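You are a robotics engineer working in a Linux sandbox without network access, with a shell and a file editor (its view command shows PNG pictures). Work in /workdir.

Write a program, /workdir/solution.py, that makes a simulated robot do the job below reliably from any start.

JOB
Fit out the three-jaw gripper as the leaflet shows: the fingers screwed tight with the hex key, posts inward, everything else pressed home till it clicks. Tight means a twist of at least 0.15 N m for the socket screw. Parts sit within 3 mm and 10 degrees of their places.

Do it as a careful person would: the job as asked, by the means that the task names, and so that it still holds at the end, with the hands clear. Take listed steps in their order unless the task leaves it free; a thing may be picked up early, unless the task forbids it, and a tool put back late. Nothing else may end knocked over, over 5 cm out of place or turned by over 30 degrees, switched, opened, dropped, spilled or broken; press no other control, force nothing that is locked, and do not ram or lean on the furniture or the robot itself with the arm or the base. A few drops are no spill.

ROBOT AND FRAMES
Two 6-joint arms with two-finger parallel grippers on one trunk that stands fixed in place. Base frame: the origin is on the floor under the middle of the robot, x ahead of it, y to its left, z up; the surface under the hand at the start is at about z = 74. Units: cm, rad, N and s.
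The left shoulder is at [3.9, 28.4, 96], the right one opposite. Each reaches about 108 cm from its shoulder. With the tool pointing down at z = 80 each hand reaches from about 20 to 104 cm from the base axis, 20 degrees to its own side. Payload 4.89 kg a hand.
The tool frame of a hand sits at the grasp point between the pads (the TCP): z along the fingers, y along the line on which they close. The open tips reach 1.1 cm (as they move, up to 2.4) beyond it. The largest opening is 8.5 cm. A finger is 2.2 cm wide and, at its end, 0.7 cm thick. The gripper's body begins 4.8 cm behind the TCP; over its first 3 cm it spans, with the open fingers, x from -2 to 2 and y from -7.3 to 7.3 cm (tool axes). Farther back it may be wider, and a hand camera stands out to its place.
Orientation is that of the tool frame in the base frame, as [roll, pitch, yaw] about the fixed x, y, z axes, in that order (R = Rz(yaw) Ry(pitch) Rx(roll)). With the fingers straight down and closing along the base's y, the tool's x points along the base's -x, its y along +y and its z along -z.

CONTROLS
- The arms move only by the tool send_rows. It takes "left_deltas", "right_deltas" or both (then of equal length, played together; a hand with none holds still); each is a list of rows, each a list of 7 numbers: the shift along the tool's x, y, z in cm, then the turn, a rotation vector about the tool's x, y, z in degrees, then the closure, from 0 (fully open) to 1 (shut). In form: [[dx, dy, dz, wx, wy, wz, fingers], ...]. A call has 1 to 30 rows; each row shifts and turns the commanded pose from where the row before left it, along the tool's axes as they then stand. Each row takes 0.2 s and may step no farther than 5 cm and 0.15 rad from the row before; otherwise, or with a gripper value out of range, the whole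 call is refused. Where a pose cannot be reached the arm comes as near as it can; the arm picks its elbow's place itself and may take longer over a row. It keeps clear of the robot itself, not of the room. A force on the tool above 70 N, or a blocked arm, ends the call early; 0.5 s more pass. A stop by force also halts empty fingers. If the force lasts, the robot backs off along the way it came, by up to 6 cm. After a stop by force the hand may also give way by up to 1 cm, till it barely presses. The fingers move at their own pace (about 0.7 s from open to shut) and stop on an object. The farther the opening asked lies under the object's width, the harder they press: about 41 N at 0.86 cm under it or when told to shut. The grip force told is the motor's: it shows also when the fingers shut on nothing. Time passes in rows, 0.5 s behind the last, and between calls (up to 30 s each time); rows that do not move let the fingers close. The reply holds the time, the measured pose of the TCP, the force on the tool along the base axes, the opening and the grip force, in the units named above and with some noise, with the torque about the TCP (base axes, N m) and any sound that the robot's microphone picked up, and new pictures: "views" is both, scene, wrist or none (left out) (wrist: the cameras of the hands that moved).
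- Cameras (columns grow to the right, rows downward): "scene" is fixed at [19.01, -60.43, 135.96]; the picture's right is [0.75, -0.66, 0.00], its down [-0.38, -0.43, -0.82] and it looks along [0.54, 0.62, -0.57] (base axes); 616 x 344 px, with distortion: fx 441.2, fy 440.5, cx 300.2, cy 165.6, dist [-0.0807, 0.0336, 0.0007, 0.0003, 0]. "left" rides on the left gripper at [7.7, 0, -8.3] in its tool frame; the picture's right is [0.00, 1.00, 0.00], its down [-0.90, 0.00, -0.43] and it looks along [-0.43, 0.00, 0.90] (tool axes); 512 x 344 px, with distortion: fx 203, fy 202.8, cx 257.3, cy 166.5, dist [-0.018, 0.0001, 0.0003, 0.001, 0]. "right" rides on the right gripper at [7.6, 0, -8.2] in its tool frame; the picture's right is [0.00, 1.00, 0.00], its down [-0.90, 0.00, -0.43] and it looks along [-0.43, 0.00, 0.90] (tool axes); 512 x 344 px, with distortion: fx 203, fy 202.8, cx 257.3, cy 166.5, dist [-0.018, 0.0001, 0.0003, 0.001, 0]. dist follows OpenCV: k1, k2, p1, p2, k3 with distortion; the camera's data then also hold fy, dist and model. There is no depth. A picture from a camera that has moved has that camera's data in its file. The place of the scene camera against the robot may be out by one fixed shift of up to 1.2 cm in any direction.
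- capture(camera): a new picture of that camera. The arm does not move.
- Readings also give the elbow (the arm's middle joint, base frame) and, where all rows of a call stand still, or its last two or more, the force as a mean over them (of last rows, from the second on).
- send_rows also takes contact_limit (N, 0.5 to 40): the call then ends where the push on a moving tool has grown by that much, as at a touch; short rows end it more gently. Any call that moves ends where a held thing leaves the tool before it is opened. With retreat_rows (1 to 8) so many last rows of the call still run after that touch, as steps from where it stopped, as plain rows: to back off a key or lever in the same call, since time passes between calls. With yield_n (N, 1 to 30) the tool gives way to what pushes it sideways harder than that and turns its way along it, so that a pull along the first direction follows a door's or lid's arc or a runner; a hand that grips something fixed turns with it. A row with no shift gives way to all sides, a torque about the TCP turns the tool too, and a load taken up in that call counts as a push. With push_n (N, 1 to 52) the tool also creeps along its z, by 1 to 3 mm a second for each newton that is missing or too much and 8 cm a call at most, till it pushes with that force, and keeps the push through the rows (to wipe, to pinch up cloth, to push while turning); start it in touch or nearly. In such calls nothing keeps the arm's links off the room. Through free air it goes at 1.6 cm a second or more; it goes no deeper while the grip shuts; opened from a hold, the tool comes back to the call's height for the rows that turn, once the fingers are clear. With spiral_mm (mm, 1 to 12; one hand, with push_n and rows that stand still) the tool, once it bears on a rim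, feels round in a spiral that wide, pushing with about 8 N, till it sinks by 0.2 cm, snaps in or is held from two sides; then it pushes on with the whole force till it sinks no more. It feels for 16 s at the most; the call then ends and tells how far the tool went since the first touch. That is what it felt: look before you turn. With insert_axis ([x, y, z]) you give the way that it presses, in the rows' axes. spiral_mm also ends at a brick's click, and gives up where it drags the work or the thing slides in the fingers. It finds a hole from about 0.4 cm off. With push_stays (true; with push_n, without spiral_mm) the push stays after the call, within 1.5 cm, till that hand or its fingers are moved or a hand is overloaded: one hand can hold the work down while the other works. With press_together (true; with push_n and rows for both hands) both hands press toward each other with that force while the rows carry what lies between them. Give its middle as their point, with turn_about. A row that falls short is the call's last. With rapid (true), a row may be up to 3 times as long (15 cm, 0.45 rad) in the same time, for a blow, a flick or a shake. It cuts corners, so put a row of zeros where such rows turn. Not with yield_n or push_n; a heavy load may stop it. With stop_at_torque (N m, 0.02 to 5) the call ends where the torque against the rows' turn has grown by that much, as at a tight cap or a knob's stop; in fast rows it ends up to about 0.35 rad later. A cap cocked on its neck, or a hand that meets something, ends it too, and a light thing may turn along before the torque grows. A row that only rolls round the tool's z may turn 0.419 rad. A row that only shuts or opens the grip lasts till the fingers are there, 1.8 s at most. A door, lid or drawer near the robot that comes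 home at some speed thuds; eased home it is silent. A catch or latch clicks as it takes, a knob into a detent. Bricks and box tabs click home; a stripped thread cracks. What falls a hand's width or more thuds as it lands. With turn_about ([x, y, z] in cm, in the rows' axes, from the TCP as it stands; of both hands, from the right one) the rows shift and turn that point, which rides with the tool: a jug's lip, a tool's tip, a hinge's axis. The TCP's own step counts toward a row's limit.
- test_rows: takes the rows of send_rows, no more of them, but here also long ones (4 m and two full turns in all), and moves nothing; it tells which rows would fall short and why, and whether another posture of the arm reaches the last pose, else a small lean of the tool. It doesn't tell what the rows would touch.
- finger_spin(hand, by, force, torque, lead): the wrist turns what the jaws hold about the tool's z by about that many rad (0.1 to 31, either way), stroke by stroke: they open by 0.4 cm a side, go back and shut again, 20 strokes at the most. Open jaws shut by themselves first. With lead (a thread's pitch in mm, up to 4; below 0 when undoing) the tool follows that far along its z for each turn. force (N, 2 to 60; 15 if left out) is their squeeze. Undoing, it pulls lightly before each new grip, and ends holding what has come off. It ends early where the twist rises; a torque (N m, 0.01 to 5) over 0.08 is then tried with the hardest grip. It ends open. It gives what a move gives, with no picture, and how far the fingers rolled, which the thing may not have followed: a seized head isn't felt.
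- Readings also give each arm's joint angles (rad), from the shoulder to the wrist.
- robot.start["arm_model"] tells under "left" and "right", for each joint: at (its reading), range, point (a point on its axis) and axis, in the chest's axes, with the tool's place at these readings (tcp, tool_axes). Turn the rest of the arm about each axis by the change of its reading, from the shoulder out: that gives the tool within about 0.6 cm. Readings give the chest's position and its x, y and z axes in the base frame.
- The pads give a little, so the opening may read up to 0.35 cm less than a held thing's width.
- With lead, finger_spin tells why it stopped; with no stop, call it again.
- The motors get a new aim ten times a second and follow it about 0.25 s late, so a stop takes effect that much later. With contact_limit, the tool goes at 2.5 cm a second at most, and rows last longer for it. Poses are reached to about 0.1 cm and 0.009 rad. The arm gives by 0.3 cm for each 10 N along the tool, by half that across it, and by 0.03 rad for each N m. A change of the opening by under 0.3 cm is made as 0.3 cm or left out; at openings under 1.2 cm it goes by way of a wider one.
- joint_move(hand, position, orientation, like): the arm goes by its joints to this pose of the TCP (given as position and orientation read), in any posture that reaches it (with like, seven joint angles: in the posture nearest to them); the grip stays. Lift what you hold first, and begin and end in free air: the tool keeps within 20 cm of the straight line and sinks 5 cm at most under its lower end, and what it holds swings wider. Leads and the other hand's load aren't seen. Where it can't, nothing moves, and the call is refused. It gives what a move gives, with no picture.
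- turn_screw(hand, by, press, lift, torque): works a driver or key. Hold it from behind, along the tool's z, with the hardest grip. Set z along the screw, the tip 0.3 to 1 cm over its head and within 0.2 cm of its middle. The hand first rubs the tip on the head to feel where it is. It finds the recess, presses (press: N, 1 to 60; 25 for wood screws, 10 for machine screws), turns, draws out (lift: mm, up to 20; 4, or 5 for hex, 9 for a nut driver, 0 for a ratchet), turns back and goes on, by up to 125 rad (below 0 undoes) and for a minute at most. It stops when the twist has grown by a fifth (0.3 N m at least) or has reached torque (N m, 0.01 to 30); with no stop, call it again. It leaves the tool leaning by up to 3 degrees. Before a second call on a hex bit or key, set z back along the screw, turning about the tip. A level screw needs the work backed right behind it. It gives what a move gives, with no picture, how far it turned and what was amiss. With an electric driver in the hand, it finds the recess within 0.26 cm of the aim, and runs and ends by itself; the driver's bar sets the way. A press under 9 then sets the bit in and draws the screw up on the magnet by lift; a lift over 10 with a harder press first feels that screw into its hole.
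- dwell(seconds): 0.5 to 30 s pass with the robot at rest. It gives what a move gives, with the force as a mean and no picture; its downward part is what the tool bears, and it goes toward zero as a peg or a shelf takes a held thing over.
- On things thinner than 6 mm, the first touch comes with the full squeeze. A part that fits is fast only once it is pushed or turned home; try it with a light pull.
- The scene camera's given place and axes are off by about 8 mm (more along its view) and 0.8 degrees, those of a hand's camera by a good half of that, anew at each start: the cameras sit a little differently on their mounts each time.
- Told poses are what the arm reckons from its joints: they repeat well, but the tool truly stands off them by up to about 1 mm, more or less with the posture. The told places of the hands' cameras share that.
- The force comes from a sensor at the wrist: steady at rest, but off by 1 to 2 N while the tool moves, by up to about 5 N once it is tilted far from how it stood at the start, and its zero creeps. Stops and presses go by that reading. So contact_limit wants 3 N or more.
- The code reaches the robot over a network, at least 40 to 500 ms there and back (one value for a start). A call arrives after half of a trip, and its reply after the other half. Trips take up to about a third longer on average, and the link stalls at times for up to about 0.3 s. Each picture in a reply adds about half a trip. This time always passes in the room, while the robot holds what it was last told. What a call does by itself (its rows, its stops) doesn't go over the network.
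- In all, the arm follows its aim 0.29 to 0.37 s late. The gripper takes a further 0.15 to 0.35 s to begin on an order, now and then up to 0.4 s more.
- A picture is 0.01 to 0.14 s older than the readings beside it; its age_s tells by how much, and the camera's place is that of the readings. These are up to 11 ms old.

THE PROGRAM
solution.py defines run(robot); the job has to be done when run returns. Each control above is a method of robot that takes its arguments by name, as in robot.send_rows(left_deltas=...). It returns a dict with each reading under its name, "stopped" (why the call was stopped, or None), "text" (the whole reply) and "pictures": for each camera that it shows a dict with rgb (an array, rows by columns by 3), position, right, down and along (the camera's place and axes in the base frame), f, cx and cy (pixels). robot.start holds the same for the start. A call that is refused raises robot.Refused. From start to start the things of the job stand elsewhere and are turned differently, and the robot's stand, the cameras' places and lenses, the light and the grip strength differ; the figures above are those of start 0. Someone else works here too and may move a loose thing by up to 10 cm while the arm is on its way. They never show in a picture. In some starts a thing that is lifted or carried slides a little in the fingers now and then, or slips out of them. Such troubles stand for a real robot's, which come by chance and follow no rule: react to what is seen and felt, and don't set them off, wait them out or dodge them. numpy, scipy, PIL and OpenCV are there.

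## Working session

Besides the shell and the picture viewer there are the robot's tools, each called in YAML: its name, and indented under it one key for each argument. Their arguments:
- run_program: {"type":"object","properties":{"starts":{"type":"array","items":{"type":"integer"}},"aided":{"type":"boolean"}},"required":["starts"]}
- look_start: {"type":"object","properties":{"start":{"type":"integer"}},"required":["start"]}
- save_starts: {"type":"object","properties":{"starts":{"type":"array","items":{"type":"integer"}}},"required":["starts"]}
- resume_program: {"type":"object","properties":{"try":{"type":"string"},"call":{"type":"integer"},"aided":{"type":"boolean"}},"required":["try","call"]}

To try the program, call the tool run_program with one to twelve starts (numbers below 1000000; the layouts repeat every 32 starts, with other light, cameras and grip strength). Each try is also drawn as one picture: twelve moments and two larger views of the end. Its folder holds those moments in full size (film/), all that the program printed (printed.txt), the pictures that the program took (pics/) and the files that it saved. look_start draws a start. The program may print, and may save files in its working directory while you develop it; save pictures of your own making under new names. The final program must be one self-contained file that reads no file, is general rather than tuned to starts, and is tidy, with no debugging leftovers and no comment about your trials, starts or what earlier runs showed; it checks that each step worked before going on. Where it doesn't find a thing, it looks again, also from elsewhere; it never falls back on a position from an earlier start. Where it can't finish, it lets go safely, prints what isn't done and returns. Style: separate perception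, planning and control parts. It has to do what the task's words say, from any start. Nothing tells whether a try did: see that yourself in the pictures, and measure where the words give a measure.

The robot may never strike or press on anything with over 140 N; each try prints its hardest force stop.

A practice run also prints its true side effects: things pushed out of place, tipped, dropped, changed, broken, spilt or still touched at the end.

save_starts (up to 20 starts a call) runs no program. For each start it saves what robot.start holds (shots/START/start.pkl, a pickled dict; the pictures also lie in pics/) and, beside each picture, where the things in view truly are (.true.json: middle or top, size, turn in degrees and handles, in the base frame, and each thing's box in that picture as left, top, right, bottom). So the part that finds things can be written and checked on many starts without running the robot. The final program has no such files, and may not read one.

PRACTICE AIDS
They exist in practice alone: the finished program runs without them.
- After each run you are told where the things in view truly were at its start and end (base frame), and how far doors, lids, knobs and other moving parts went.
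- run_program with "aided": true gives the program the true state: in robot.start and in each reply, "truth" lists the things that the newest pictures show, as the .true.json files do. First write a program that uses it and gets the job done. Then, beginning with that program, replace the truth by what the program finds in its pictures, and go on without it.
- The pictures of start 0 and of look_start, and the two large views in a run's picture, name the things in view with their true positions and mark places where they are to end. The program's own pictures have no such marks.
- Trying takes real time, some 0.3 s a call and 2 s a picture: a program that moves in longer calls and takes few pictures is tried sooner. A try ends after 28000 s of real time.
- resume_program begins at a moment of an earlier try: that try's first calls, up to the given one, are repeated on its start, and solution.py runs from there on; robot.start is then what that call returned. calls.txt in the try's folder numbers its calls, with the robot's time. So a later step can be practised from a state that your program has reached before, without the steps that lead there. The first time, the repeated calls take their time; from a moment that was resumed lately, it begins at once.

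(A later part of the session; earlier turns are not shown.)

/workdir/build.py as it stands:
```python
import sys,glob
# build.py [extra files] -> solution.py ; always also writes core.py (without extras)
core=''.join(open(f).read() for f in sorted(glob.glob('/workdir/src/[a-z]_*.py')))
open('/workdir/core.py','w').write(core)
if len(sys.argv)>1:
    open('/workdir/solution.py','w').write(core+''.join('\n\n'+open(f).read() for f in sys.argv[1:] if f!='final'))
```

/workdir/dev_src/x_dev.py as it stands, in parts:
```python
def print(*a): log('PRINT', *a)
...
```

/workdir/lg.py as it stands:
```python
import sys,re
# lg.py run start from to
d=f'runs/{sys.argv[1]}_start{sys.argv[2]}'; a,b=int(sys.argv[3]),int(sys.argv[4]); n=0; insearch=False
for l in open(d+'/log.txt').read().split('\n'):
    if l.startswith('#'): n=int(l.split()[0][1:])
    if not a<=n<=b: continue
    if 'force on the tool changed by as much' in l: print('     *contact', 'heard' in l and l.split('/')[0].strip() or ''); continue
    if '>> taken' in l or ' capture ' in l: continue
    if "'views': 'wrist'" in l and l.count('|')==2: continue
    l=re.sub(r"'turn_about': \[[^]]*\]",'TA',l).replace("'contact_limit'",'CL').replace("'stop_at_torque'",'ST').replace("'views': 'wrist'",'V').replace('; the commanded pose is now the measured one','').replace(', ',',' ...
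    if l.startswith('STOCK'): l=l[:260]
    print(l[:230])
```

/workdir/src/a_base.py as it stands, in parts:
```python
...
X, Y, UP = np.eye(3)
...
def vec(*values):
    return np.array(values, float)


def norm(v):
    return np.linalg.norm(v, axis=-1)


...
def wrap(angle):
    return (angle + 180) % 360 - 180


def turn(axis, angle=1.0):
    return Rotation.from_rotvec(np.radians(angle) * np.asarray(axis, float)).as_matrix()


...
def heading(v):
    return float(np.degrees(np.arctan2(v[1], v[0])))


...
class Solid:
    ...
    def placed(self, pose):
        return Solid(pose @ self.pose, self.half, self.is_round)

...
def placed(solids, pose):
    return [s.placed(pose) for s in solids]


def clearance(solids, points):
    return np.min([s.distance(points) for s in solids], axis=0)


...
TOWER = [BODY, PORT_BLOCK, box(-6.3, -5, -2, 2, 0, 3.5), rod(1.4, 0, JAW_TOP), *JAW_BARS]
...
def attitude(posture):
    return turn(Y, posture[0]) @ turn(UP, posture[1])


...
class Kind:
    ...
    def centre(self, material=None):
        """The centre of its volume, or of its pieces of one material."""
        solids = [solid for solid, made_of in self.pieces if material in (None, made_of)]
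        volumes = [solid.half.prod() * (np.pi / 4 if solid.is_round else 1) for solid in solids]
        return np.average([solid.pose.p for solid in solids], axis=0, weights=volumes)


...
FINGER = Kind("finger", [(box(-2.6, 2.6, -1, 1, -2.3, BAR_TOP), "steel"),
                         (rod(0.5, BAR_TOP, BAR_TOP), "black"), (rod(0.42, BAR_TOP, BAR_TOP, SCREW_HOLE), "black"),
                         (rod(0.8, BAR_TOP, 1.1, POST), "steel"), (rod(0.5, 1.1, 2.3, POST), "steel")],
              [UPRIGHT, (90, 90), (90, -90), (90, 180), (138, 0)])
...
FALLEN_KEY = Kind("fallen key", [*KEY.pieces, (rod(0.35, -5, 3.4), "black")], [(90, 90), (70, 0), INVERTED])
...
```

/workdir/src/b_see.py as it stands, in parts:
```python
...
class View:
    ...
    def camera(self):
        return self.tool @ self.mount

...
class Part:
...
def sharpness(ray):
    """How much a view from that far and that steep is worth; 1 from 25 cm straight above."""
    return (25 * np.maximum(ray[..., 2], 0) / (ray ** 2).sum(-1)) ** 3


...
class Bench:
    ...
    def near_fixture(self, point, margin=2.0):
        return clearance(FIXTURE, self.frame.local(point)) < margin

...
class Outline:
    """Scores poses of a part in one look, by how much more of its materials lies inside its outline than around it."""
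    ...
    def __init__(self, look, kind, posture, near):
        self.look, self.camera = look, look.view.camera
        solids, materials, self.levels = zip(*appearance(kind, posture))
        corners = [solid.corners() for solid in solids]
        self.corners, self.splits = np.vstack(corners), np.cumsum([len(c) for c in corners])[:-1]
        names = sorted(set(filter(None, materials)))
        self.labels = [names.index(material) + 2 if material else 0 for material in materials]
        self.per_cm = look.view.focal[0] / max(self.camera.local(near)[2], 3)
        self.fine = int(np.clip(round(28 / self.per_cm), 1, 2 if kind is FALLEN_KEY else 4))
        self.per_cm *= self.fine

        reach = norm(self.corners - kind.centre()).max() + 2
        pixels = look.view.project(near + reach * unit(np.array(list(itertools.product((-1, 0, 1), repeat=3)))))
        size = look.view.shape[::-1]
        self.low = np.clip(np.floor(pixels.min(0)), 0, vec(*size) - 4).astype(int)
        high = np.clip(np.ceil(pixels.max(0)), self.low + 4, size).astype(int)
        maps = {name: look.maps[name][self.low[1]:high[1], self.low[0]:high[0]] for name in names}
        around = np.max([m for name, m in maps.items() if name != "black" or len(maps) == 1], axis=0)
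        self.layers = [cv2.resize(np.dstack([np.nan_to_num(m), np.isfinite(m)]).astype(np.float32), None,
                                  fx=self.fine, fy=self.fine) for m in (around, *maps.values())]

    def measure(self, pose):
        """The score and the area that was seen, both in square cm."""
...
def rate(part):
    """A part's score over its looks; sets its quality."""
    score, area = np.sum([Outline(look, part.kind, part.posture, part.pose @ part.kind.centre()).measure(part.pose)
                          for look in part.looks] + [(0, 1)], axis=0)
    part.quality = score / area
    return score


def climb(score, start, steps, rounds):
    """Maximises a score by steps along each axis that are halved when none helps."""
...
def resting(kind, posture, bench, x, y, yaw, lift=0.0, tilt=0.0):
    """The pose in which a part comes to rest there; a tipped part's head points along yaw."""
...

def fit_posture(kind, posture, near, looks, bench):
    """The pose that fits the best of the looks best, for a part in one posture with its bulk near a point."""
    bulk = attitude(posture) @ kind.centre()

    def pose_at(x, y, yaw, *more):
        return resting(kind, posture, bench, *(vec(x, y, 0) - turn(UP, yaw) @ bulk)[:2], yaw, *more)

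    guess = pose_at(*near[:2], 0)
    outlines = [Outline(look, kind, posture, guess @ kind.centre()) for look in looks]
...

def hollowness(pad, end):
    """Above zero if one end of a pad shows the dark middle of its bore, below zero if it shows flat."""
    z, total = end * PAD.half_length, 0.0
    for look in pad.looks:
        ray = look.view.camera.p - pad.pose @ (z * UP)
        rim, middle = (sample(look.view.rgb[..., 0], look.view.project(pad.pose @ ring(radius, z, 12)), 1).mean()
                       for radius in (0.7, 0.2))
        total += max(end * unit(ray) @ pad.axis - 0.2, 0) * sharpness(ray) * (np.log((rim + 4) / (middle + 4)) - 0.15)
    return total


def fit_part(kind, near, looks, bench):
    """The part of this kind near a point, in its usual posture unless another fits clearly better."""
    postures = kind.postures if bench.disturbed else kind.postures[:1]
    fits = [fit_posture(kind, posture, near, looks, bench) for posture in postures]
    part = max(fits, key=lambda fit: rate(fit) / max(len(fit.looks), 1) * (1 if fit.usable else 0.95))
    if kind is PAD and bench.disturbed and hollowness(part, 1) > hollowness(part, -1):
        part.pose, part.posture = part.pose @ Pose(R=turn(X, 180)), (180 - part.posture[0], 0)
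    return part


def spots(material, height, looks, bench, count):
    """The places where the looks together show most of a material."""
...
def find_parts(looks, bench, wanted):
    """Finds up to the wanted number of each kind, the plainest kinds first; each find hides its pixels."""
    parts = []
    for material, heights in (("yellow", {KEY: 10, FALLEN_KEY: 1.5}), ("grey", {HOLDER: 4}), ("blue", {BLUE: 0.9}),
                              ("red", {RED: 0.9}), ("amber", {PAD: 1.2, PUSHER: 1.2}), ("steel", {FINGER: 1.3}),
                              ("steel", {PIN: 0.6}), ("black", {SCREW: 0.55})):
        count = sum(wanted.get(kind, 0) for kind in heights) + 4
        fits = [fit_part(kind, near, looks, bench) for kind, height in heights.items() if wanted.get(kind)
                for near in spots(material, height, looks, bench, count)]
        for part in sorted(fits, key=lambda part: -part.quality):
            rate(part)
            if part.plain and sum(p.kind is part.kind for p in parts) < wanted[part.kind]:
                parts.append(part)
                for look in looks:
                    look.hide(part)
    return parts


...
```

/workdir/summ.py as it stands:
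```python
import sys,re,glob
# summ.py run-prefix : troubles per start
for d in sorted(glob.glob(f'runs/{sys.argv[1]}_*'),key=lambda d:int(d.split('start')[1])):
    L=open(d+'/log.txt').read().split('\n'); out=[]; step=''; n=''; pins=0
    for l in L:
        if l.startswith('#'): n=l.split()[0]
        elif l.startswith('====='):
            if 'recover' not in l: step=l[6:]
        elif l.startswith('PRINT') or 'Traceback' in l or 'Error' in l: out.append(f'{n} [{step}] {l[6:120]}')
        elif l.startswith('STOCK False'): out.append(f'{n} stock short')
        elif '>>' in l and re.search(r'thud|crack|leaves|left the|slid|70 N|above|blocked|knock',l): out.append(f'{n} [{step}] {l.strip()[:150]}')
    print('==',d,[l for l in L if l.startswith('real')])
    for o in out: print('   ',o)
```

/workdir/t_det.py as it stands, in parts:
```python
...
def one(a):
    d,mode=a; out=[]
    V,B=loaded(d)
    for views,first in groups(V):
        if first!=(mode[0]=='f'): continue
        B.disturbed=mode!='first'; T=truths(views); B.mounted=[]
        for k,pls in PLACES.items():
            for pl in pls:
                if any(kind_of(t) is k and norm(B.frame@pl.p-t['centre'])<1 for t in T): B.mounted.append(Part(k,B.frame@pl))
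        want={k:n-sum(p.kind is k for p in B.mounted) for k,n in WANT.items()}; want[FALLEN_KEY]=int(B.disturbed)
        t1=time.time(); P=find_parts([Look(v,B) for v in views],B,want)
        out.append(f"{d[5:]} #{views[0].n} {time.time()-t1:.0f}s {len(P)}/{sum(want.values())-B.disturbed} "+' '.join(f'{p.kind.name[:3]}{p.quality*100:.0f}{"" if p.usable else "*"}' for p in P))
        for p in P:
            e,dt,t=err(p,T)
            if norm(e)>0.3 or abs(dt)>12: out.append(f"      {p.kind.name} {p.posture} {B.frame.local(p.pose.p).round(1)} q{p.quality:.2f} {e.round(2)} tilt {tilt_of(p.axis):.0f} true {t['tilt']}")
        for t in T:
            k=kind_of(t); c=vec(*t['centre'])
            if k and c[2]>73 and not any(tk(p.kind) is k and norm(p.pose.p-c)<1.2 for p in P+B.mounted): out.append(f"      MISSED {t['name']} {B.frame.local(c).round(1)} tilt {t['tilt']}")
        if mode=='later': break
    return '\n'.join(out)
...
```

```bash
cd /workdir && export OMP_NUM_THREADS=1 OPENBLAS_NUM_THREADS=1 && python3 - <<'EOF'
p='src/b_see.py'; s=open(p).read()
a=s.index('def fit_posture'); b=s.index('def hollowness')
s=s[:a]+'''def fit_posture(kind, posture, near, level, looks, bench):
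    """The pose that fits the best of the looks best, for a part in one posture with this level of it near a point."""
    def start_at(yaw):
        return [*(near - level * turn(UP, yaw) @ attitude(posture)[:, 2])[:2], yaw]

    guess = resting(kind, posture, bench, *start_at(0))
    outlines = [Outline(look, kind, posture, guess @ (level * UP)) for look in looks]
    worth = np.array([o.measure(guess)[1] * sharpness(o.camera.p - guess.p) for o in outlines])
    outlines = [outlines[i] for i in np.argsort(-worth)[:6] if worth[i] > 0.1 * worth.max()]
    may_lean = posture[0] == 90 and bench.near_fixture(near, 3)
    tower = placed(TOWER[:2], bench.frame)
    spine = np.linspace(-1, 1, 5)[:, None] * UP * kind.half_length

    def score(state, count=6):
        pose = resting(kind, posture, bench, *state)
        value = sum(o.measure(pose)[0] for o in outlines[:count])
        if may_lean:
            value -= 10 * max(0, 0.25 - clearance(tower, pose @ spine).min())
        return value

    def rough(state):
        return score(state, 3)

    yaws = [0] if kind.is_round and posture[0] != 90 else range(0, 360, 20)
    states = [climb(rough, start, [0.4, 0.4, 12], 3)[0] for start in sorted(map(start_at, yaws), key=rough)[-2:]]
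    if len(yaws) > 1:
        states.append(climb(rough, max(states, key=score) + vec(0, 0, 180), [0.4, 0.4, 12], 3)[0])
    state = climb(score, max(states, key=score), [0.12, 0.12, 3], 3)[0]
    if may_lean and len(outlines) > 2:
        state = climb(lambda s: score(s) - 0.1 * len(outlines) * (abs(s[3]) + abs(s[4]) / 40),
                      [*state, 0, 0], [0.16, 0.16, 4, 0.2, 8], 3)[0]
    return Part(kind, resting(kind, posture, bench, *state), 0.0, posture, [o.look for o in outlines])


'''+s[b:]
s=s.replace('''def fit_part(kind, near, looks, bench):''','''def fit_part(kind, near, level, looks, bench):''')
s=s.replace('''fit_posture(kind, posture, near, looks, bench) for posture''','''fit_posture(kind, posture, near, level, looks, bench) for posture''')
s=s.replace('''        fits = [fit_part(kind, near, looks, bench) for kind, height in heights.items() if wanted.get(kind)
                for near in spots(material, height, looks, bench, count)]''','''        fits = [fit_part(kind, near, kind.centre(material)[2], looks, bench) for kind, height in heights.items()
                if wanted.get(kind) for near in spots(material, height, looks, bench, count)]''')
s=s.replace('''reach = norm(self.corners - kind.centre()).max() + 2''','''reach = norm(self.corners).max() + 2''')
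s=s.replace('''Outline(look, part.kind, part.posture, part.pose @ part.kind.centre()).measure(part.pose)
                          for look in part.looks]''','''Outline(look, part.kind, part.posture, part.pose.p).measure(part.pose)
                          for look in part.looks]''')
s=s.replace('''    outlines = [Outline(look, kind, posture, guess @ (level * UP)) for look in looks]''','''    outlines = [Outline(look, kind, posture, vec(*near[:2], guess.p[2])) for look in looks]''')
s=s.replace('''reach = norm(self.corners).max() + 2''','''reach = norm(self.corners).max() + (5 if kind is FALLEN_KEY else 2)''')
open(p,'w').write(s)
p='t_det.py'; s=open(p).read()
s=s.replace("if norm(e)>0.3 or abs(dt)>12:","if p.kind is FINGER and p.usable and abs(wrap(heading(p.pose.R[:,0])-t.get('yaw',0)))>12: out.append(f'      YAW {heading(p.pose.R[:,0]):.0f} true {t.get(\"yaw\")}')\n            if norm(e)>0.3 or abs(dt)>12:")
open(p,'w').write(s)
EOF
python3 build.py; python3 t_det.py first '023_*' '024_*'
```

```text
023_start0 #1 5s 16/16 key57 blu33 red46 pad62 pad62 pus60 pad57 fin48 fin47 fin47 pin38 pin38 pin32 scr40 scr34 scr32
023_start12 #1 6s 16/16 key53 blu40 red51 pus61 pad60 pad56 pad54 fin57 fin55 fin52 pin51 pin47 pin41 scr40 scr38 scr23
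023_start16 #1 6s 16/16 key50 blu40 red52 pad59 pad58 pus57 pad54 fin44 fin40 fin39 pin42 pin42 pin40 scr37 scr33 scr24
023_start18 #1 5s 16/16 key53 blu31 red49 pad62 pus62 pad57 pad55 fin56 fin54 fin52 pin40 pin37 pin32 scr42 scr37 scr36
023_start19 #1 6s 16/16 key31 blu29 red42 pad63 pad63 pad60 pus57 fin56 fin50 fin49 pin37 pin35 pin33 scr40 scr39 scr39
      key (0, 0) [-10.4 -23.9   5.5] q0.31 [-0.84 -0.27  0.  ] tilt 0 true 0
023_start2 #1 6s 16/16 key52 blu31 red38 pad61 pad60 pad60 pus56 fin55 fin50 fin49 pin41 pin40 pin31 scr45 scr40 scr37
023_start20 #1 5s 16/16 key56 blu40 red47 pad63 pad62 pus60 pad59 fin58 fin56 fin52 pin40 pin36 pin14 scr45 scr39 scr36
023_start4 #1 5s 16/16 key49 blu32 red39 pus61 pad56 pad55 pad54 fin44 fin43 fin30 pin38 pin38 pin35 scr38 scr36 scr35
      pin (90, 0) [7.2 6.3 1.5] q0.38 [ 0.15 -0.01  0.17] tilt 117 true 90
023_start6 #1 5s 16/16 key49 blu34 red53 pad61 pad55 pad53 pus52 fin53 fin51 fin47 pin48 pin40 pin40 scr32 scr30 scr20
      screw (90, 0) [0.  7.4 1.4] q0.20 [ 0.07 -0.54  0.07] tilt 75 true 81
023_start7 #1 6s 16/16 key51 blu30 red40 pad62 pad58 pus58 pad58 fin56 fin55 fin50 pin40 pin30 pin19 scr42 scr38 scr36
023_start8 #1 5s 16/16 key49 blu27 red44 pad60 pad60 pad57 pus41 fin49 fin47 fin36 pin39 pin36 pin25 scr42 scr41 scr34
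      pin (90, 0) [ 4.3 -9.1  0.8] q0.25 [ 0.06 -0.07 -0.1 ] tilt 90 true 109
023_start9 #1 6s 16/16 key56 blu32 red43 pad63 pad60 pus57 pad56 fin51 fin49 fin48 pin41 pin34 pin32 scr40 scr39 scr33
024_start1 #1 5s 16/16 key53 blu40 red43 pad63 pad61 pad57 pus55 fin57 fin55 fin49 pin47 pin40 pin37 scr40 scr35 scr31
024_start12 #1 5s 16/16 key52 blu40 red51 pus61 pad61 pad56 pad54 fin57 fin55 fin53 pin51 pin46 pin41 scr41 scr38 scr23
024_start13 #1 5s 16/16 key55 blu38 red48 pad62 pad59 pus58 pad58 fin54 fin50 fin45 pin37 pin34 pin33 scr45 scr44 scr42
024_start18 #1 5s 16/16 key52 blu30 red49 pus62 pad61 pad56 pad56 fin56 fin54 fin52 pin41 pin37 pin31 scr42 scr39 scr36
024_start19 #1 7s 16/16 key49 blu31 red41 pad62 pad62 pad61 pus58 fin52 fin51 fin50 pin39 pin36 pin35 scr40 scr39 scr38
      key (0, 0) [ -9.2 -23.4   5.5] q0.49 [0.27 0.25 0.  ] tilt 0 true 0
024_start3 #1 5s 16/16 key55 blu32 red50 pad62 pad61 pad55 pus54 fin54 fin53 fin52 pin41 pin40 pin38 scr40 scr39 scr38
024_start4 #1 5s 16/16 key50 blu33 red39 pus62 pad56 pad55 pad55 fin44 fin43 fin28 pin38 pin38 pin34 scr39 scr37 scr35
024_start5 #1 5s 16/16 key56 blu35 red40 pad61 pad61 pad60 pus59 fin52 fin50 fin48 pin39 pin33 pin31 scr39 scr37 scr37
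```

```bash
cd /workdir && export OMP_NUM_THREADS=1 OPENBLAS_NUM_THREADS=1 && python3 t_det.py firstall '023_*' '024_*' ; python3 t_det.py later '024_*' '023_*'
```

```text
023_start0 #1 14s 16/16 key57 blu33 red46 pad62 pad62 pus60 pad57 fin48 fin47 fin39* pin38 pin38 pin32 scr40 scr34 scr32
      finger (138, 0) [-13.5 -23.8   0.9] q0.39 [ 0.54 -0.71 -1.39] tilt 138 true 0
      MISSED gripper finger [-14.  -23.1   2.3] tilt 0
023_start12 #1 15s 16/16 key53 blu40 red51 pus61 pad60 pad56 pad54 fin57 fin55 fin52 pin51 pin47 pin41 scr40 scr38 scr23
023_start16 #1 15s 16/16 key50 blu40 red52 pad59 pad58 pus57 pad54 fin44 fin40 fin39 pin42 pin42 pin40 scr37 scr33 scr24
023_start18 #1 16s 16/16 key53 blu31 red49 pad62 pus62 pad57 pad55 fin56 fin54 fin52 pin40 pin37 pin32 scr42 scr37 scr36
023_start19 #1 14s 16/16 key31 blu29 red42 pad63 pad63 pad60 pus57 fin56 fin50 fin49 pin37 pin35 pin33 scr40 scr39 scr39
      key (0, 0) [-10.4 -23.9   5.5] q0.31 [-0.84 -0.27  0.  ] tilt 0 true 0
023_start2 #1 16s 16/16 key52 blu31 red38 pad61 pad60 pad60 pus56 fin55 fin50 fin49 pin41 pin40 pin31 scr45 scr40 scr37
023_start20 #1 15s 16/16 key56 blu40 red47 pad63 pad62 pus60 pad59 fin58 fin56 fin52 pin40 pin36 pin14 scr45 scr39 scr36
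023_start4 #1 14s 16/16 key49 blu32 red39 pus61 pad56 pad55 pad54 fin43 fin38* fin30 pin38 pin38 pin35 scr38 scr36 scr35
      finger (138, 0) [-17.4  -2.6   0.9] q0.38 [ 0.53  0.67 -1.39] tilt 138 true 0
      pin (90, 0) [7.2 6.3 1.5] q0.38 [ 0.15 -0.01  0.17] tilt 117 true 90
      MISSED gripper finger [-17.9  -3.3   2.3] tilt 0
023_start6 #1 15s 16/16 key49 blu34 red53 pad61 pad55 pad53 pus52 fin53 fin51 fin47 pin48 pin40 pin40 scr32 scr30 scr20
      screw (90, 0) [0.  7.4 1.4] q0.20 [ 0.07 -0.54  0.07] tilt 75 true 81
023_start7 #1 15s 16/16 key51 blu30 red40 pad62 pad58 pus58 pad58 fin56 fin55 fin50 pin40 pin30 pin19 scr42 scr38 scr36
023_start8 #1 14s 16/16 key49 blu27 red44 pad60 pad60 pad57 pus41 fin49 fin47 fin36 pin39 pin36 pin25 scr42 scr41 scr34
      pin (90, 0) [ 4.3 -9.1  0.8] q0.25 [ 0.06 -0.07 -0.1 ] tilt 90 true 109
023_start9 #1 15s 16/16 key56 blu32 red43 pad63 pad60* pus57 pad56 fin51 fin49 fin48 pin41 pin34 pin32 scr40 scr39 scr33
      pad (180, 0) [ -0.7 -12.8   0.9] q0.60 [-0.    0.09  0.05] tilt 180 true 0
024_start1 #1 15s 16/16 key53 blu40 red43 pad63 pad61 pad57 pus55 fin57 fin55 fin39* pin47 pin40 pin39 scr40 scr35 scr31
      finger (138, 0) [-20.9  -9.6   0.9] q0.39 [ 0.47  0.78 -1.39] tilt 138 true 0
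      pin (90, 0) [-21.6  -9.7   0.5] q0.39 [-10.4  -21.54  -0.  ] tilt 90 true 90
      MISSED gripper finger [-21.4 -10.3   2.3] tilt 0
      MISSED dowel pin [ 9.8 -9.2  0.5] tilt 90
024_start12 #1 14s 16/16 key52 blu40 red51 pus61 pad61 pad56 pad54 fin57 fin55 fin53 pin51 pin46 pin41 scr41 scr38 scr23
024_start13 #1 15s 16/16 key55 blu38 red48 pad62 pad59 pus58 pad58 fin54 fin50 fin45 pin37 pin34 pin33 scr45 scr44 scr42
024_start18 #1 14s 16/16 key52 blu30 red49 pus62 pad61 pad56 pad56 fin56 fin54 fin52 pin41 pin37 pin31 scr42 scr39 scr36
024_start19 #1 17s 16/16 key49 blu31 red41 pad62 pad62 pad61 pus58 fin52 fin51 fin50 pin39 pin36 pin35 scr40 scr39 scr38
      key (0, 0) [ -9.2 -23.4   5.5] q0.49 [0.27 0.25 0.  ] tilt 0 true 0
024_start3 #1 15s 16/16 key55 blu32 red50 pad62 pad61 pad55 pus54 fin54 fin53 fin52 pin41 pin40 pin38 scr40 scr39 scr38
024_start4 #1 15s 16/16 key50 blu33 red39 pus62 pad56 pad55 pad55 fin43 fin38* fin29* pin38 pin38 pin34 scr39 scr37 scr35
      finger (138, 0) [-17.4  -2.5   0.9] q0.38 [ 0.49  0.73 -1.39] tilt 138 true 0
      finger (138, 0) [-15.8 -15.3   0.9] q0.29 [ 1.91  0.09 -1.39] tilt 138 true 0
      MISSED gripper finger [-17.7 -15.4   2.3] tilt 0
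      MISSED gripper finger [-17.9  -3.3   2.3] tilt 0
024_start5 #1 14s 16/16 key56 blu35 red40 pad61* pad61* pad60 pus59 fin52 fin50 fin48 pin39 pin33 pin31 scr39 scr37 scr37
      pad (180, 0) [-10.1 -16.9   0.9] q0.61 [-0.01 -0.04  0.05] tilt 180 true 0
      pad (180, 0) [  7.8 -13.3   0.9] q0.61 [-0.   -0.12  0.05] tilt 180 true 0
024_start1 #117 17s 16/16 fal32 blu37 red34 pus59 pad58 pad56* pad40* fin52 fin48* fin22* pin42 pin39 pin39 scr36 scr35 scr31
      fallen key (90, 90) [-10.4 -20.    0.9] q0.32 [ 0.83 -4.14 -4.05] tilt 90 true 180
      pad (90, 0) [-16.4  20.6   0.9] q0.40 [-0.01 -0.12 -0.3 ] tilt 90 true 135
      finger (138, 0) [ -6.6 -31.9   0.9] q0.22 [ -4.07 -17.1   -1.39] tilt 138 true 0
      MISSED tee-handle hex key [-11.2 -15.9   5. ] tilt 180
024_start12 #118 15s 15/16 fal48 red47 pus57 pad56 pad48* pad39* fin61* fin54* fin45* pin48 pin44 pin43 scr39 scr35 scr22
      finger (90, -90) [  3.3 -10.9   1.2] q0.61 [ 0.01 -0.11  0.31] tilt 95 true 96
024_start13 #116 15s 16/16 fal36 blu34 red43 pad61 pad58* pad58* pus57 fin52* fin50* fin40* pin39 pin35 pin35 scr43 scr40 scr38
      finger (138, 0) [-12.3 -32.9   0.9] q0.40 [ 4.21 -7.93  0.01] tilt 138 true 96
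      MISSED gripper finger [-16.5 -25.    0.9] tilt 96
024_start18 #116 13s 15/16 fal51 red47 pad60* pus59 pad35* pad31* fin58* fin54 fin53* pin38 pin36 pin31 scr39 scr38 scr34*
      fallen key (90, 90) [ -2.2 -48.3   0.9] q0.51 [9. 9. 9.] tilt 90 true -1
      pad (90, 0) [ 22.9 -34.6   0.9] q0.31 [-0.34 -0.29 -0.  ] tilt 90 true 90
024_start19 #122 14s 15/16 blu34 red44 pus57 pad56* pad55* pad54* fin54* fin46* fin45* pin37 pin36 pin36 scr41 scr37 scr36
024_start3 #108 13s 15/16 fal35* blu36 red41 pad59* pad59 pus57* fin56* fin52* fin50 pin43 pin42 pin12* scr41 scr40 scr40
      fallen key (70, 0) [ -9.6 -23.2   2. ] q0.35 [-0.36  0.23 -0.03] tilt 72 true 70
      pin (0, 0) [ -2.4 -38.1   1.3] q0.12 [-11.89 -63.6    0.85] tilt 0 true 90
024_start4 #112 14s 14/16 fal37 pad56* pad55* pus54 pad52 fin49* fin43* fin31* pin40 pin34 pin29 scr37 scr35 scr35
      finger (138, 0) [-16.2 -25.6   0.9] q0.31 [  1.54 -10.25  -1.39] tilt 138 true 0
      MISSED gripper finger [-17.7 -15.4   2.3] tilt 0
      MISSED red air coupling [-8.1 15.8  1.8] tilt 180
024_start5 #115 13s 15/16 fal36 blu36 red44 pad60 pus59 pad54* pad54* fin48* fin41* fin30* pin34 pin32 pin27 scr40 scr36
      fallen key (90, 90) [-10.5  -6.4   2. ] q0.36 [-0.34  0.1  -0.24] tilt 91 true 97
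      finger (138, 0) [-14.1 -35.7   0.9] q0.30 [ 5.550e+00 -1.035e+01  1.000e-02] tilt 138 true 96
      MISSED gripper finger [-19.6 -25.4   0.9] tilt 96
023_start0 #59 14s 15/15 key52 red40 pad60 pus59 pad56 pad56 fin48 fin46 fin42 pin41 pin37 pin36 scr36 scr35 scr29
023_start16 #307 4s 6/6 key49 pad58 pad55 pad54 scr36 scr34
      screw (90, 0) [-11.2 -13.2   0.6] q0.36 [0.1  0.32 0.07] tilt 83 true 81
023_start2 #34 15s 16/16 key54 blu34 red41 pad60 pad58 pad58 pus53 fin54 fin50 fin44 pin42 pin40 pin36 scr43 scr36 scr35
023_start20 #58 14s 15/15 key54 red48 pad62 pad59 pus58 pad57 fin57 fin52 fin51 pin40 pin35 pin15 scr40 scr40 scr35
023_start6 #70 14s 15/15 key50 red50 pad59 pad57 pad56 pus53 fin50 fin46 fin46 pin48 pin43 pin42 scr38 scr34 scr33
023_start7 #30 16s 16/16 key50 blu38 red41 pad60 pad60 pus59 pad58 fin53 fin51 fin51 pin38 pin34 pin25 scr44 scr38 scr37
023_start8 #263 11s 11/11 key46 pad59 pad58 pad57 fin50 fin45 fin33 pin35 scr38 scr37 scr36
023_start9 #17 15s 16/16 key56 blu34 red43 pad60 pad60 pad56 pus55 fin51 fin48 fin47 pin40 pin35 pin35 scr39 scr39 scr38
```

```bash
cd /workdir && grep -h DROP runs/024_*/log.txt | python3 -c "
import sys,re,collections
D=collections.defaultdict(list)
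for l in sys.stdin:
    k=l.split(' from')[0][5:]
    m=re.findall(r'\]\), (\d+), ',l)
    D[k].append(m[0] if m else '-')
for k,v in D.items(): print(k,sorted(v))
"; python3 summ.py 023 | cut -c1-260 | head -80
```

```text
finger ['0', '0', '0', '96', '96', '96', '96', '96', '96', '96', '96', '96', '96', '96', '96', '96', '96', '96', '96', '96', '96', '96']
pad ['0', '0', '0', '0', '0', '0', '135', '180', '180', '180', '89', '90', '90', '90', '90', '90', '90', '90', '90', '90', '90', '90', '90']
pusher ['180', '90', '90', '90', '90', '90', '90', '90']
red coupling ['180', '90', '90', '90', '90', '90', '90', '90']
screw ['180', '81', '81', '81', '81', '81', '81']
pin ['90', '90', '90', '90', '90', '90', '90']
key ['-', '-', '-', '-', '180', '70', '90', '97']
blue coupling ['90', '90', '90', '90', '90', '90', '90']
== runs/023_start0 ['real 724.9716627597809 cpu 65.299224751']
    #57 [red coupling] >> stopped in row 4 (left hand): the held thing left the tool; the commanded pose is now the measured one
    #57 [red coupling] Trouble: a move was stopped (stopped in row 4 (left hand): the held thing left the tool; the commanded pose is now
    #100 [pusher] >> heard: thud / stopped in row 5 (right hand): the held thing left the tool; the commanded pose is now the measured one
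    #100 [pusher] Trouble: a move was stopped (stopped in row 5 (right hand): the held thing left the tool; the commanded pose is no
    #128 [pusher] >> heard: thud / stopped in row 5 (left hand): the held thing left the tool; the commanded pose is now the measured one
    #128 [pusher] Trouble: a move was stopped (stopped in row 5 (left hand): the held thing left the tool; the commanded pose is now
    #143 [pusher] >> stopped in row 4 (left hand): the held thing left the tool; the commanded pose is now the measured one
    #143 [pusher] Trouble: a move was stopped (stopped in row 4 (left hand): the held thing left the tool; the commanded pose is now
    #160 [pusher] Trouble: the fingers did not close on the pusher
    #177 [pusher] >> heard: thud / stopped in row 10 (left hand): the held thing left the tool; the commanded pose is now the measured one
    #177 [pusher] Trouble: a move was stopped (stopped in row 10 (left hand): the held thing left the tool; the commanded pose is no
    #204 [pusher] Trouble: the pusher did not go in
== runs/023_start2 ['real 1806.123779296875 cpu 34.365110515']
    #32 [] Trouble: the fingers did not close on the pin
== runs/023_start4 ['real 1843.1570360660553 cpu 20.712016318']
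== runs/023_start6 ['real 603.6397914886475 cpu 69.499462529']
    #68 [red coupling] >> stopped in row 2 (left hand): the held thing left the tool; the commanded pose is now the measured one
    #68 [red coupling] Trouble: a move was stopped (stopped in row 2 (left hand): the held thing left the tool; the commanded pose is now
    #84 [red coupling] Trouble: the fingers did not close on the red coupling
    #100 [red coupling] Trouble: the fingers did not close on the red coupling
    #114 [red coupling] >> stopped in row 1 (left hand): the held thing left the tool; the commanded pose is now the measured one
    #117 [red coupling] Trouble: the fingers did not close on the red coupling
    #131 [red coupling] >> stopped in row 1 (left hand): the force on the tool passed its limit at 70 N (the readings are from after the stop); the commanded pose is now the 
    #134 [red coupling] Trouble: the fingers did not close on the red coupling
    #150 [red coupling] Trouble: the fingers did not close on the red coupling
== runs/023_start7 ['real 2790.4108986854553 cpu 54.859274139']
    #28 [blue coupling] >> stopped in row 4 (right hand): the held thing left the tool; the commanded pose is now the measured one
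    #28 [blue coupling] Trouble: a move was stopped (stopped in row 4 (right hand): the held thing left the tool; the commanded pose is no
    #295 [screw] >> heard: thud / stopped in row 24 (right hand): the held thing left the tool; the commanded pose is now the measured one
    #295 [screw] Trouble: a move was stopped (stopped in row 24 (right hand): the held thing left the tool; the commanded pose is n
    #312 [screw] >> stopped in row 4 (right hand): the held thing left the tool; the commanded pose is now the measured one
    #312 [screw] Trouble: a move was stopped (stopped in row 4 (right hand): the held thing left the tool; the commanded pose is no
    #376 [screw] >> heard: thud / stopped in row 13 (right hand): the held thing left the tool; the commanded pose is now the measured one
    #376 [screw] Trouble: a move was stopped (stopped in row 13 (right hand): the held thing left the tool; the commanded pose is n
    #458 [tighten] Trouble: the screw binds before it is home
    #467 [key back] Trouble: the key did not go into its holder
    #550 [tighten] Trouble: the screw binds before it is home
    #636 [tighten] Trouble: the screw binds before it is home
== runs/023_start8 ['real 2449.640477180481 cpu 41.649963576']
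    #261 [pin] Trouble: the fingers did not close on the pin
    #306 [finger] >> heard: thud / stopped in row 7 (right hand): the held thing left the tool; the commanded pose is now the measured one
    #306 [finger] Trouble: a move was stopped (stopped in row 7 (right hand): the held thing left the tool; the commanded pose is no
    #482 [tighten] Trouble: the screw binds before it is home
== runs/023_start9 ['real 758.2219896316528 cpu 81.10667451']
    #15 [] Trouble: the screw is not where it was seen
    #27 [] Trouble: the screw is not where it was seen
    #39 [] Trouble: the screw is not where it was seen
    #116 [pusher] >> heard: thud / stopped in row 7 (right hand): the held thing left the tool; the commanded pose is now the measured one
    #116 [pusher] Trouble: a move was stopped (stopped in row 7 (right hand): the held thing left the tool; the commanded pose is no
    #134 [pusher] Trouble: the fingers did not close on the pusher
    #152 [pusher] Trouble: the fingers did not close on the pusher
    #170 [pusher] Trouble: the fingers did not close on the pusher
    #187 [pusher] Trouble: the fingers did not close on the pusher
    #204 [pusher] Trouble: the fingers did not close on the pusher
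== runs/023_start12 ['real 1789.7746601104736 cpu 27.141676605']
== runs/023_start16 ['real 2014.8798372745514 cpu 59.858921815']
    #305 [screw] >> stopped in row 4 (right hand): the held thing left the tool; the commanded pose is now the measured one
    #305 [screw] Trouble: a move was stopped (stopped in row 4 (right hand): the held thing left the tool; the commanded pose is no
    #322 [screw] Trouble: the screw slipped from the fingers
    #323 [screw] >> stopped in row 1 (left hand): the held thing left the tool; the commanded pose is now the measured one
    #441 [tighten] Trouble: the screw binds before it is home
    #523 [tighten] Trouble: the screw binds before it is home
    #531 [key back] Trouble: the key did not go into its holder
    #539 [key back] Trouble: the key did not go into its holder
    #544 [key back] >> heard: thud, thud / stopped in row 9 (right hand): the held thing left the tool; the commanded pose is now the measured one
    #544 [key back] Trouble: a move was stopped (stopped in row 9 (right hand): the held thing left the tool; the commanded pose is no
    #554 stock short
    #559 stock short
    #559 [tighten] Trouble: the key cannot be taken
    #570 stock short
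    #575 stock short
    #575 [tighten] Trouble: the key cannot be taken
== runs/023_start18 ['real 1798.4557144641876 cpu 26.723000221']
== runs/023_start19 ['real 2015.7402698993683 cpu 24.610026148']
== runs/023_start20 ['real 1859.4590482711792 cpu 29.194057102']
    #56 [red coupling] Trouble: the fingers did not close on the red coupling
```

```bash
cd /workdir && python3 lg.py 023 7 425 480 | cut -c1-230
```

```text
#425 t1053.3 | r[15] [53.7,1.97,94.22] lean[-0.4,-0.1] yaw193.4 F[-0.6,-0.7,-0.4] Tz-0.04 g2.01/30.7 
#426 t1055.6 {CL: 4} | r[10] [53.71,1.98,93.33] lean[-0.4,-0.1] yaw193.4 F[-0.4,-0.5,0.9] Tz-0.02 g2.01/30.9 
     *contact 
#427 t1061.9 {TA,push_n: 4,ST: 0.1} | r[26] [53.62,2.08,93.22] lean[0.1,-0.1] yaw-111.6 F[-1.3,0.6,3.9] Tz-0.02 g2.01/30.6 
#428 t1062.9 | r[1] [53.55,1.96,94.21] lean[-0.2,-0.1] yaw-111.7 F[-0.6,-0.3,0.1] Tz-0.04 g2.01/31.5 
#429 t1066.7 | r[15] [53.73,1.89,94.27] lean[-0.2,0.1] yaw193.6 F[-0.9,-0.5,-1.4] Tz-0.04 g2.01/30.2 
#430 t1069.0 {CL: 4} | r[11] [53.74,1.97,93.22] lean[-0.2,0.1] yaw193.5 F[-0.7,0.0,0.9] Tz-0.04 g2.01/30.2 
     *contact 
#431 t1075.6 {TA,push_n: 4,ST: 0.1} | r[26] [53.64,2.06,93.11] lean[0.0,0.1] yaw-111.5 F[-1.4,1.6,2.4] Tz-0.02 g2.01/31.0 
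#432 t1076.5 | r[1] [53.61,1.95,94.11] lean[-0.3,-0.3] yaw-111.0 F[-0.7,0.3,-0.9] Tz-0.04 g2.01/31.0 
#433 t1080.3 | r[15] [53.72,1.92,94.11] lean[0.0,0.3] yaw193.8 F[-0.1,0.3,-0.5] Tz-0.03 g2.01/31.3 
#434 t1082.2 {CL: 4} | r[11] [53.73,1.93,93.66] lean[0.0,0.3] yaw193.8 F[-0.3,0.0,1.0] Tz-0.04 g2.01/31.0 
     *contact 
#435 t1088.2 {TA,push_n: 4,ST: 0.1} | r[26] [53.65,2.03,93.55] lean[-0.1,0.1] yaw-111.8 F[-0.3,0.0,2.9] Tz-0.02 g2.01/30.5 
#436 t1089.2 | r[1] [53.62,1.98,94.58] lean[-0.1,0.1] yaw-111.5 F[-1.0,0.1,-1.2] Tz-0.05 g2.01/30.9 
#437 t1093.1 | r[15] [53.78,1.84,94.57] lean[0.3,0.2] yaw193.5 F[-0.2,0.1,-0.4] Tz-0.03 g2.01/31.0 
#438 t1095.5 {CL: 4} | r[13] [53.7,1.87,93.56] lean[0.5,0.2] yaw193.6 F[-0.8,0.3,1.2] Tz-0.03 g2.01/31.1 
     *contact 
#439 t1101.4 {TA,push_n: 4,ST: 0.1} | r[26] [53.62,2.03,93.46] lean[-0.1,0.1] yaw-111.3 F[-0.3,-0.2,2.9] Tz-0.02 g2.01/30.7 
#440 t1102.4 | r[1] [53.61,2.02,94.49] lean[-0.1,0.1] yaw-111.3 F[-0.4,-0.3,-1.1] Tz-0.03 g2.01/30.8 
#441 t1106.2 | r[15] [53.75,1.93,94.49] lean[0.1,0.1] yaw193.7 F[-0.4,-0.2,-1.0] Tz-0.03 g2.01/31.2 
#442 t1108.5 {CL: 4} | r[13] [53.7,1.96,93.48] lean[-0.1,0.1] yaw193.7 F[-1.3,-0.7,0.9] Tz-0.02 g2.01/31.0 
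     *contact 
#443 t1114.6 {TA,push_n: 4,ST: 0.1} | r[26] [53.63,2.02,93.36] lean[0.0,0.0] yaw-111.5 F[-1.9,-1.2,2.6] Tz-0.03 g2.01/31.0 
#444 t1115.5 | r[1] [53.61,2.01,94.36] lean[0.0,0.0] yaw-111.7 F[-0.7,-0.4,-0.7] Tz-0.04 g2.01/30.4 
#445 t1119.3 | r[15] [53.79,1.94,94.42] lean[0.3,0.1] yaw193.6 F[-0.2,0.4,-0.9] Tz-0.03 g2.01/30.8 
#446 t1121.2 {CL: 4} | r[12] [53.73,1.91,93.66] lean[0.3,0.1] yaw193.5 F[-1.2,0.3,-1.3] Tz-0.04 g2.01/30.9 
     *contact 
#447 t1138.8 {push_n: 7,spiral_mm: 3} | r[4] [53.83,2.04,93.25] lean[-0.2,0.4] yaw193.8 F[-3.9,-1.5,7.0] Tz-0.04 g2.01/30.7 
      >> the right tool went since the first touch: [0.09,0.14,-0.09]
#448 t1144.8 {TA,push_n: 4,ST: 0.1} | r[26] [53.77,2.05,93.15] lean[-0.5,0.5] yaw-111.1 F[-4.1,-2.6,3.9] Tz-0.01 g2.01/31.1 
#449 t1145.8 | r[1] [53.93,2.04,94.16] lean[0.3,-0.0] yaw-111.3 F[-0.7,0.5,-0.7] Tz-0.06 g2.01/30.6 
#450 t1149.6 | r[15] [53.78,1.98,94.18] lean[-0.1,0.2] yaw193.6 F[-0.8,0.5,0.0] Tz-0.03 g2.01/30.7 
#451 t1151.6 {CL: 4} | r[11] [53.73,1.93,93.47] lean[-0.2,0.3] yaw193.5 F[-1.1,-0.7,-1.0] Tz-0.02 g2.01/30.4 
     *contact 
#452 t1154.4 {TA,push_n: 4,ST: 0.1} | r[26] [53.59,1.82,93.19] lean[0.1,0.2] yaw82.7 F[0.0,0.2,-0.8] Tz-0.04 g2.01/31.4 
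      >> stopped in row 12 (right hand): the torque grew by the amount asked
#453 t1155.5 {TA} | r[2] [53.58,1.83,93.19] lean[0.1,0.2] yaw80.5 F[-0.3,0.1,-0.9] Tz-0.04 g2.01/30.7 
#454 t1156.7 {TA} | r[2] [53.61,1.85,93.22] lean[0.2,0.2] yaw77.4 F[-0.7,0.4,-1.2] Tz-0.04 g2.01/30.3 
#455 t1157.9 {TA} | r[2] [53.6,1.85,93.21] lean[0.2,0.2] yaw74.7 F[-0.5,0.4,0.0] Tz0.03 g2.01/30.9 
#456 t1159.1 {TA} | r[2] [53.58,1.84,93.2] lean[0.2,0.0] yaw71.6 F[-0.3,0.3,-0.3] Tz0.26 g2.01/30.9 
#457 t1160.4 {TA} | r[3] [53.59,1.85,93.18] lean[0.3,0.2] yaw77.3 F[-0.7,0.4,-0.9] Tz-0.03 g2.01/30.8 
#458 t1161.6 | r[2] [53.57,1.83,96.25] lean[0.2,0.2] yaw77.3 F[-1.0,0.8,-1.2] Tz-0.04 g2.01/31.0 
PRINT Trouble: the screw binds before it is home
===== recover
#459 t1162.8 | r[2] [53.55,1.84,99.25] lean[0.2,0.2] yaw77.3 F[-0.6,-0.4,-0.7] Tz-0.06 g2.01/30.4 
===== key back
#460 t1166.4 {V} | r[14] [55.03,-13.03,86.79] lean[-0.2,-0.1] yaw17.1 F[0.0,-0.1,-0.8] Tz-0.03 g2.01/30.9 PIC90 
#461 t1170.4 {CL: 4} | r[30] [55.05,-13.07,84.21] lean[-0.2,-0.1] yaw17.1 F[-0.5,-0.2,0.7] Tz-0.03 g2.01/30.9 
     *contact 
#462 t1171.6 | r[2] [54.99,-13.06,87.18] lean[-0.2,-0.1] yaw17.1 F[-0.1,0.7,-0.9] Tz-0.06 g2.01/30.5 
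TIP [-4.000e-02 -1.000e-02  1.026e+01]
#463 t1174.6 {V} | r[11] [38.29,-26.11,96.21] lean[-0.1,-0.0] yaw-11.8 F[0.2,0.7,0.1] Tz-0.02 g2.01/30.4 PIC91 
#464 t1177.0 | r[6] [31.29,-24.61,89.84] lean[-0.0,-0.1] yaw-11.8 F[-0.4,0.8,-0.5] Tz-0.02 g2.01/30.2 
#465 t1178.1 {CL: 4} | r[21] [31.31,-24.61,89.83] lean[-0.1,-0.0] yaw-11.8 F[-0.8,0.7,-0.2] Tz-0.03 g2.01/31.1 
     *contact 
#466 t1179.7 {push_n: 6} | r[4] [31.34,-24.6,89.83] lean[-0.1,0.0] yaw-11.8 F[-1.8,0.1,5.4] Tz-0.02 g2.01/30.7 
#467 t1187.1 {push_n: 8,spiral_mm: 6} | r[4] [31.49,-24.73,85.83] lean[0.3,-2.0] yaw-11.8 F[-0.8,0.4,-0.1] Tz-0.01 g2.01/31.2 
      >> the right tool went since the first touch: [0.13,-0.1,-3.99] / stopped in row 4 (right hand): it sank and bears again,or is held from two sides
PRINT Trouble: the key did not go into its holder
===== recover
#468 t1188.2 | r[2] [31.36,-24.75,88.86] lean[0.3,-2.0] yaw-11.8 F[-0.8,0.5,-1.4] Tz-0.04 g2.01/30.8 
===== key back
#469 t1191.8 {V} | r[14] [54.96,-13.04,86.73] lean[-0.2,-0.1] yaw16.5 F[-0.5,-0.4,-0.9] Tz-0.02 g2.01/31.0 PIC92 
#470 t1194.6 {CL: 4} | r[30] [54.97,-13.07,85.3] lean[-0.2,-0.1] yaw16.5 F[-0.9,-0.1,-0.2] Tz-0.01 g2.01/30.6 
     *contact 
#471 t1195.8 | r[2] [54.99,-13.04,88.29] lean[-0.2,-0.1] yaw16.5 F[-0.7,0.3,-1.1] Tz-0.05 g2.01/30.7 
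TIP [ 0.3   0.   11.35]
#472 t1198.7 {V} | r[11] [38.18,-26.09,96.23] lean[-0.1,-0.2] yaw-11.6 F[-0.4,0.2,-0.4] Tz-0.03 g2.01/30.6 PIC93 
#473 t1201.0 | r[5] [31.64,-24.77,90.85] lean[-0.1,-0.2] yaw-11.6 F[-1.3,-0.7,-0.9] Tz-0.04 g2.01/30.9 
#474 t1206.0 {CL: 4} | r[21] [31.71,-24.69,85.86] lean[-0.1,-0.0] yaw-11.6 F[-0.8,0.2,0.0] Tz-0.02 g2.01/31.0 
     *contact 
#475 t1207.8 | r[1] [31.71,-24.69,85.86] lean[-0.1,-0.0] yaw-11.6 F[-0.5,0.1,-0.5] Tz-0.02 g3.46/0.1 
#476 t1209.8 | r[6] [31.63,-24.75,93.81] lean[-0.1,-0.2] yaw-11.6 F[-1.3,-0.2,-0.6] Tz-0.04 g3.53/0.1 
TRUE back key [-16.2 -26.6   5.5] err [-0.32 -0.05  0.  ] yaw -11.0 tilt 2
```

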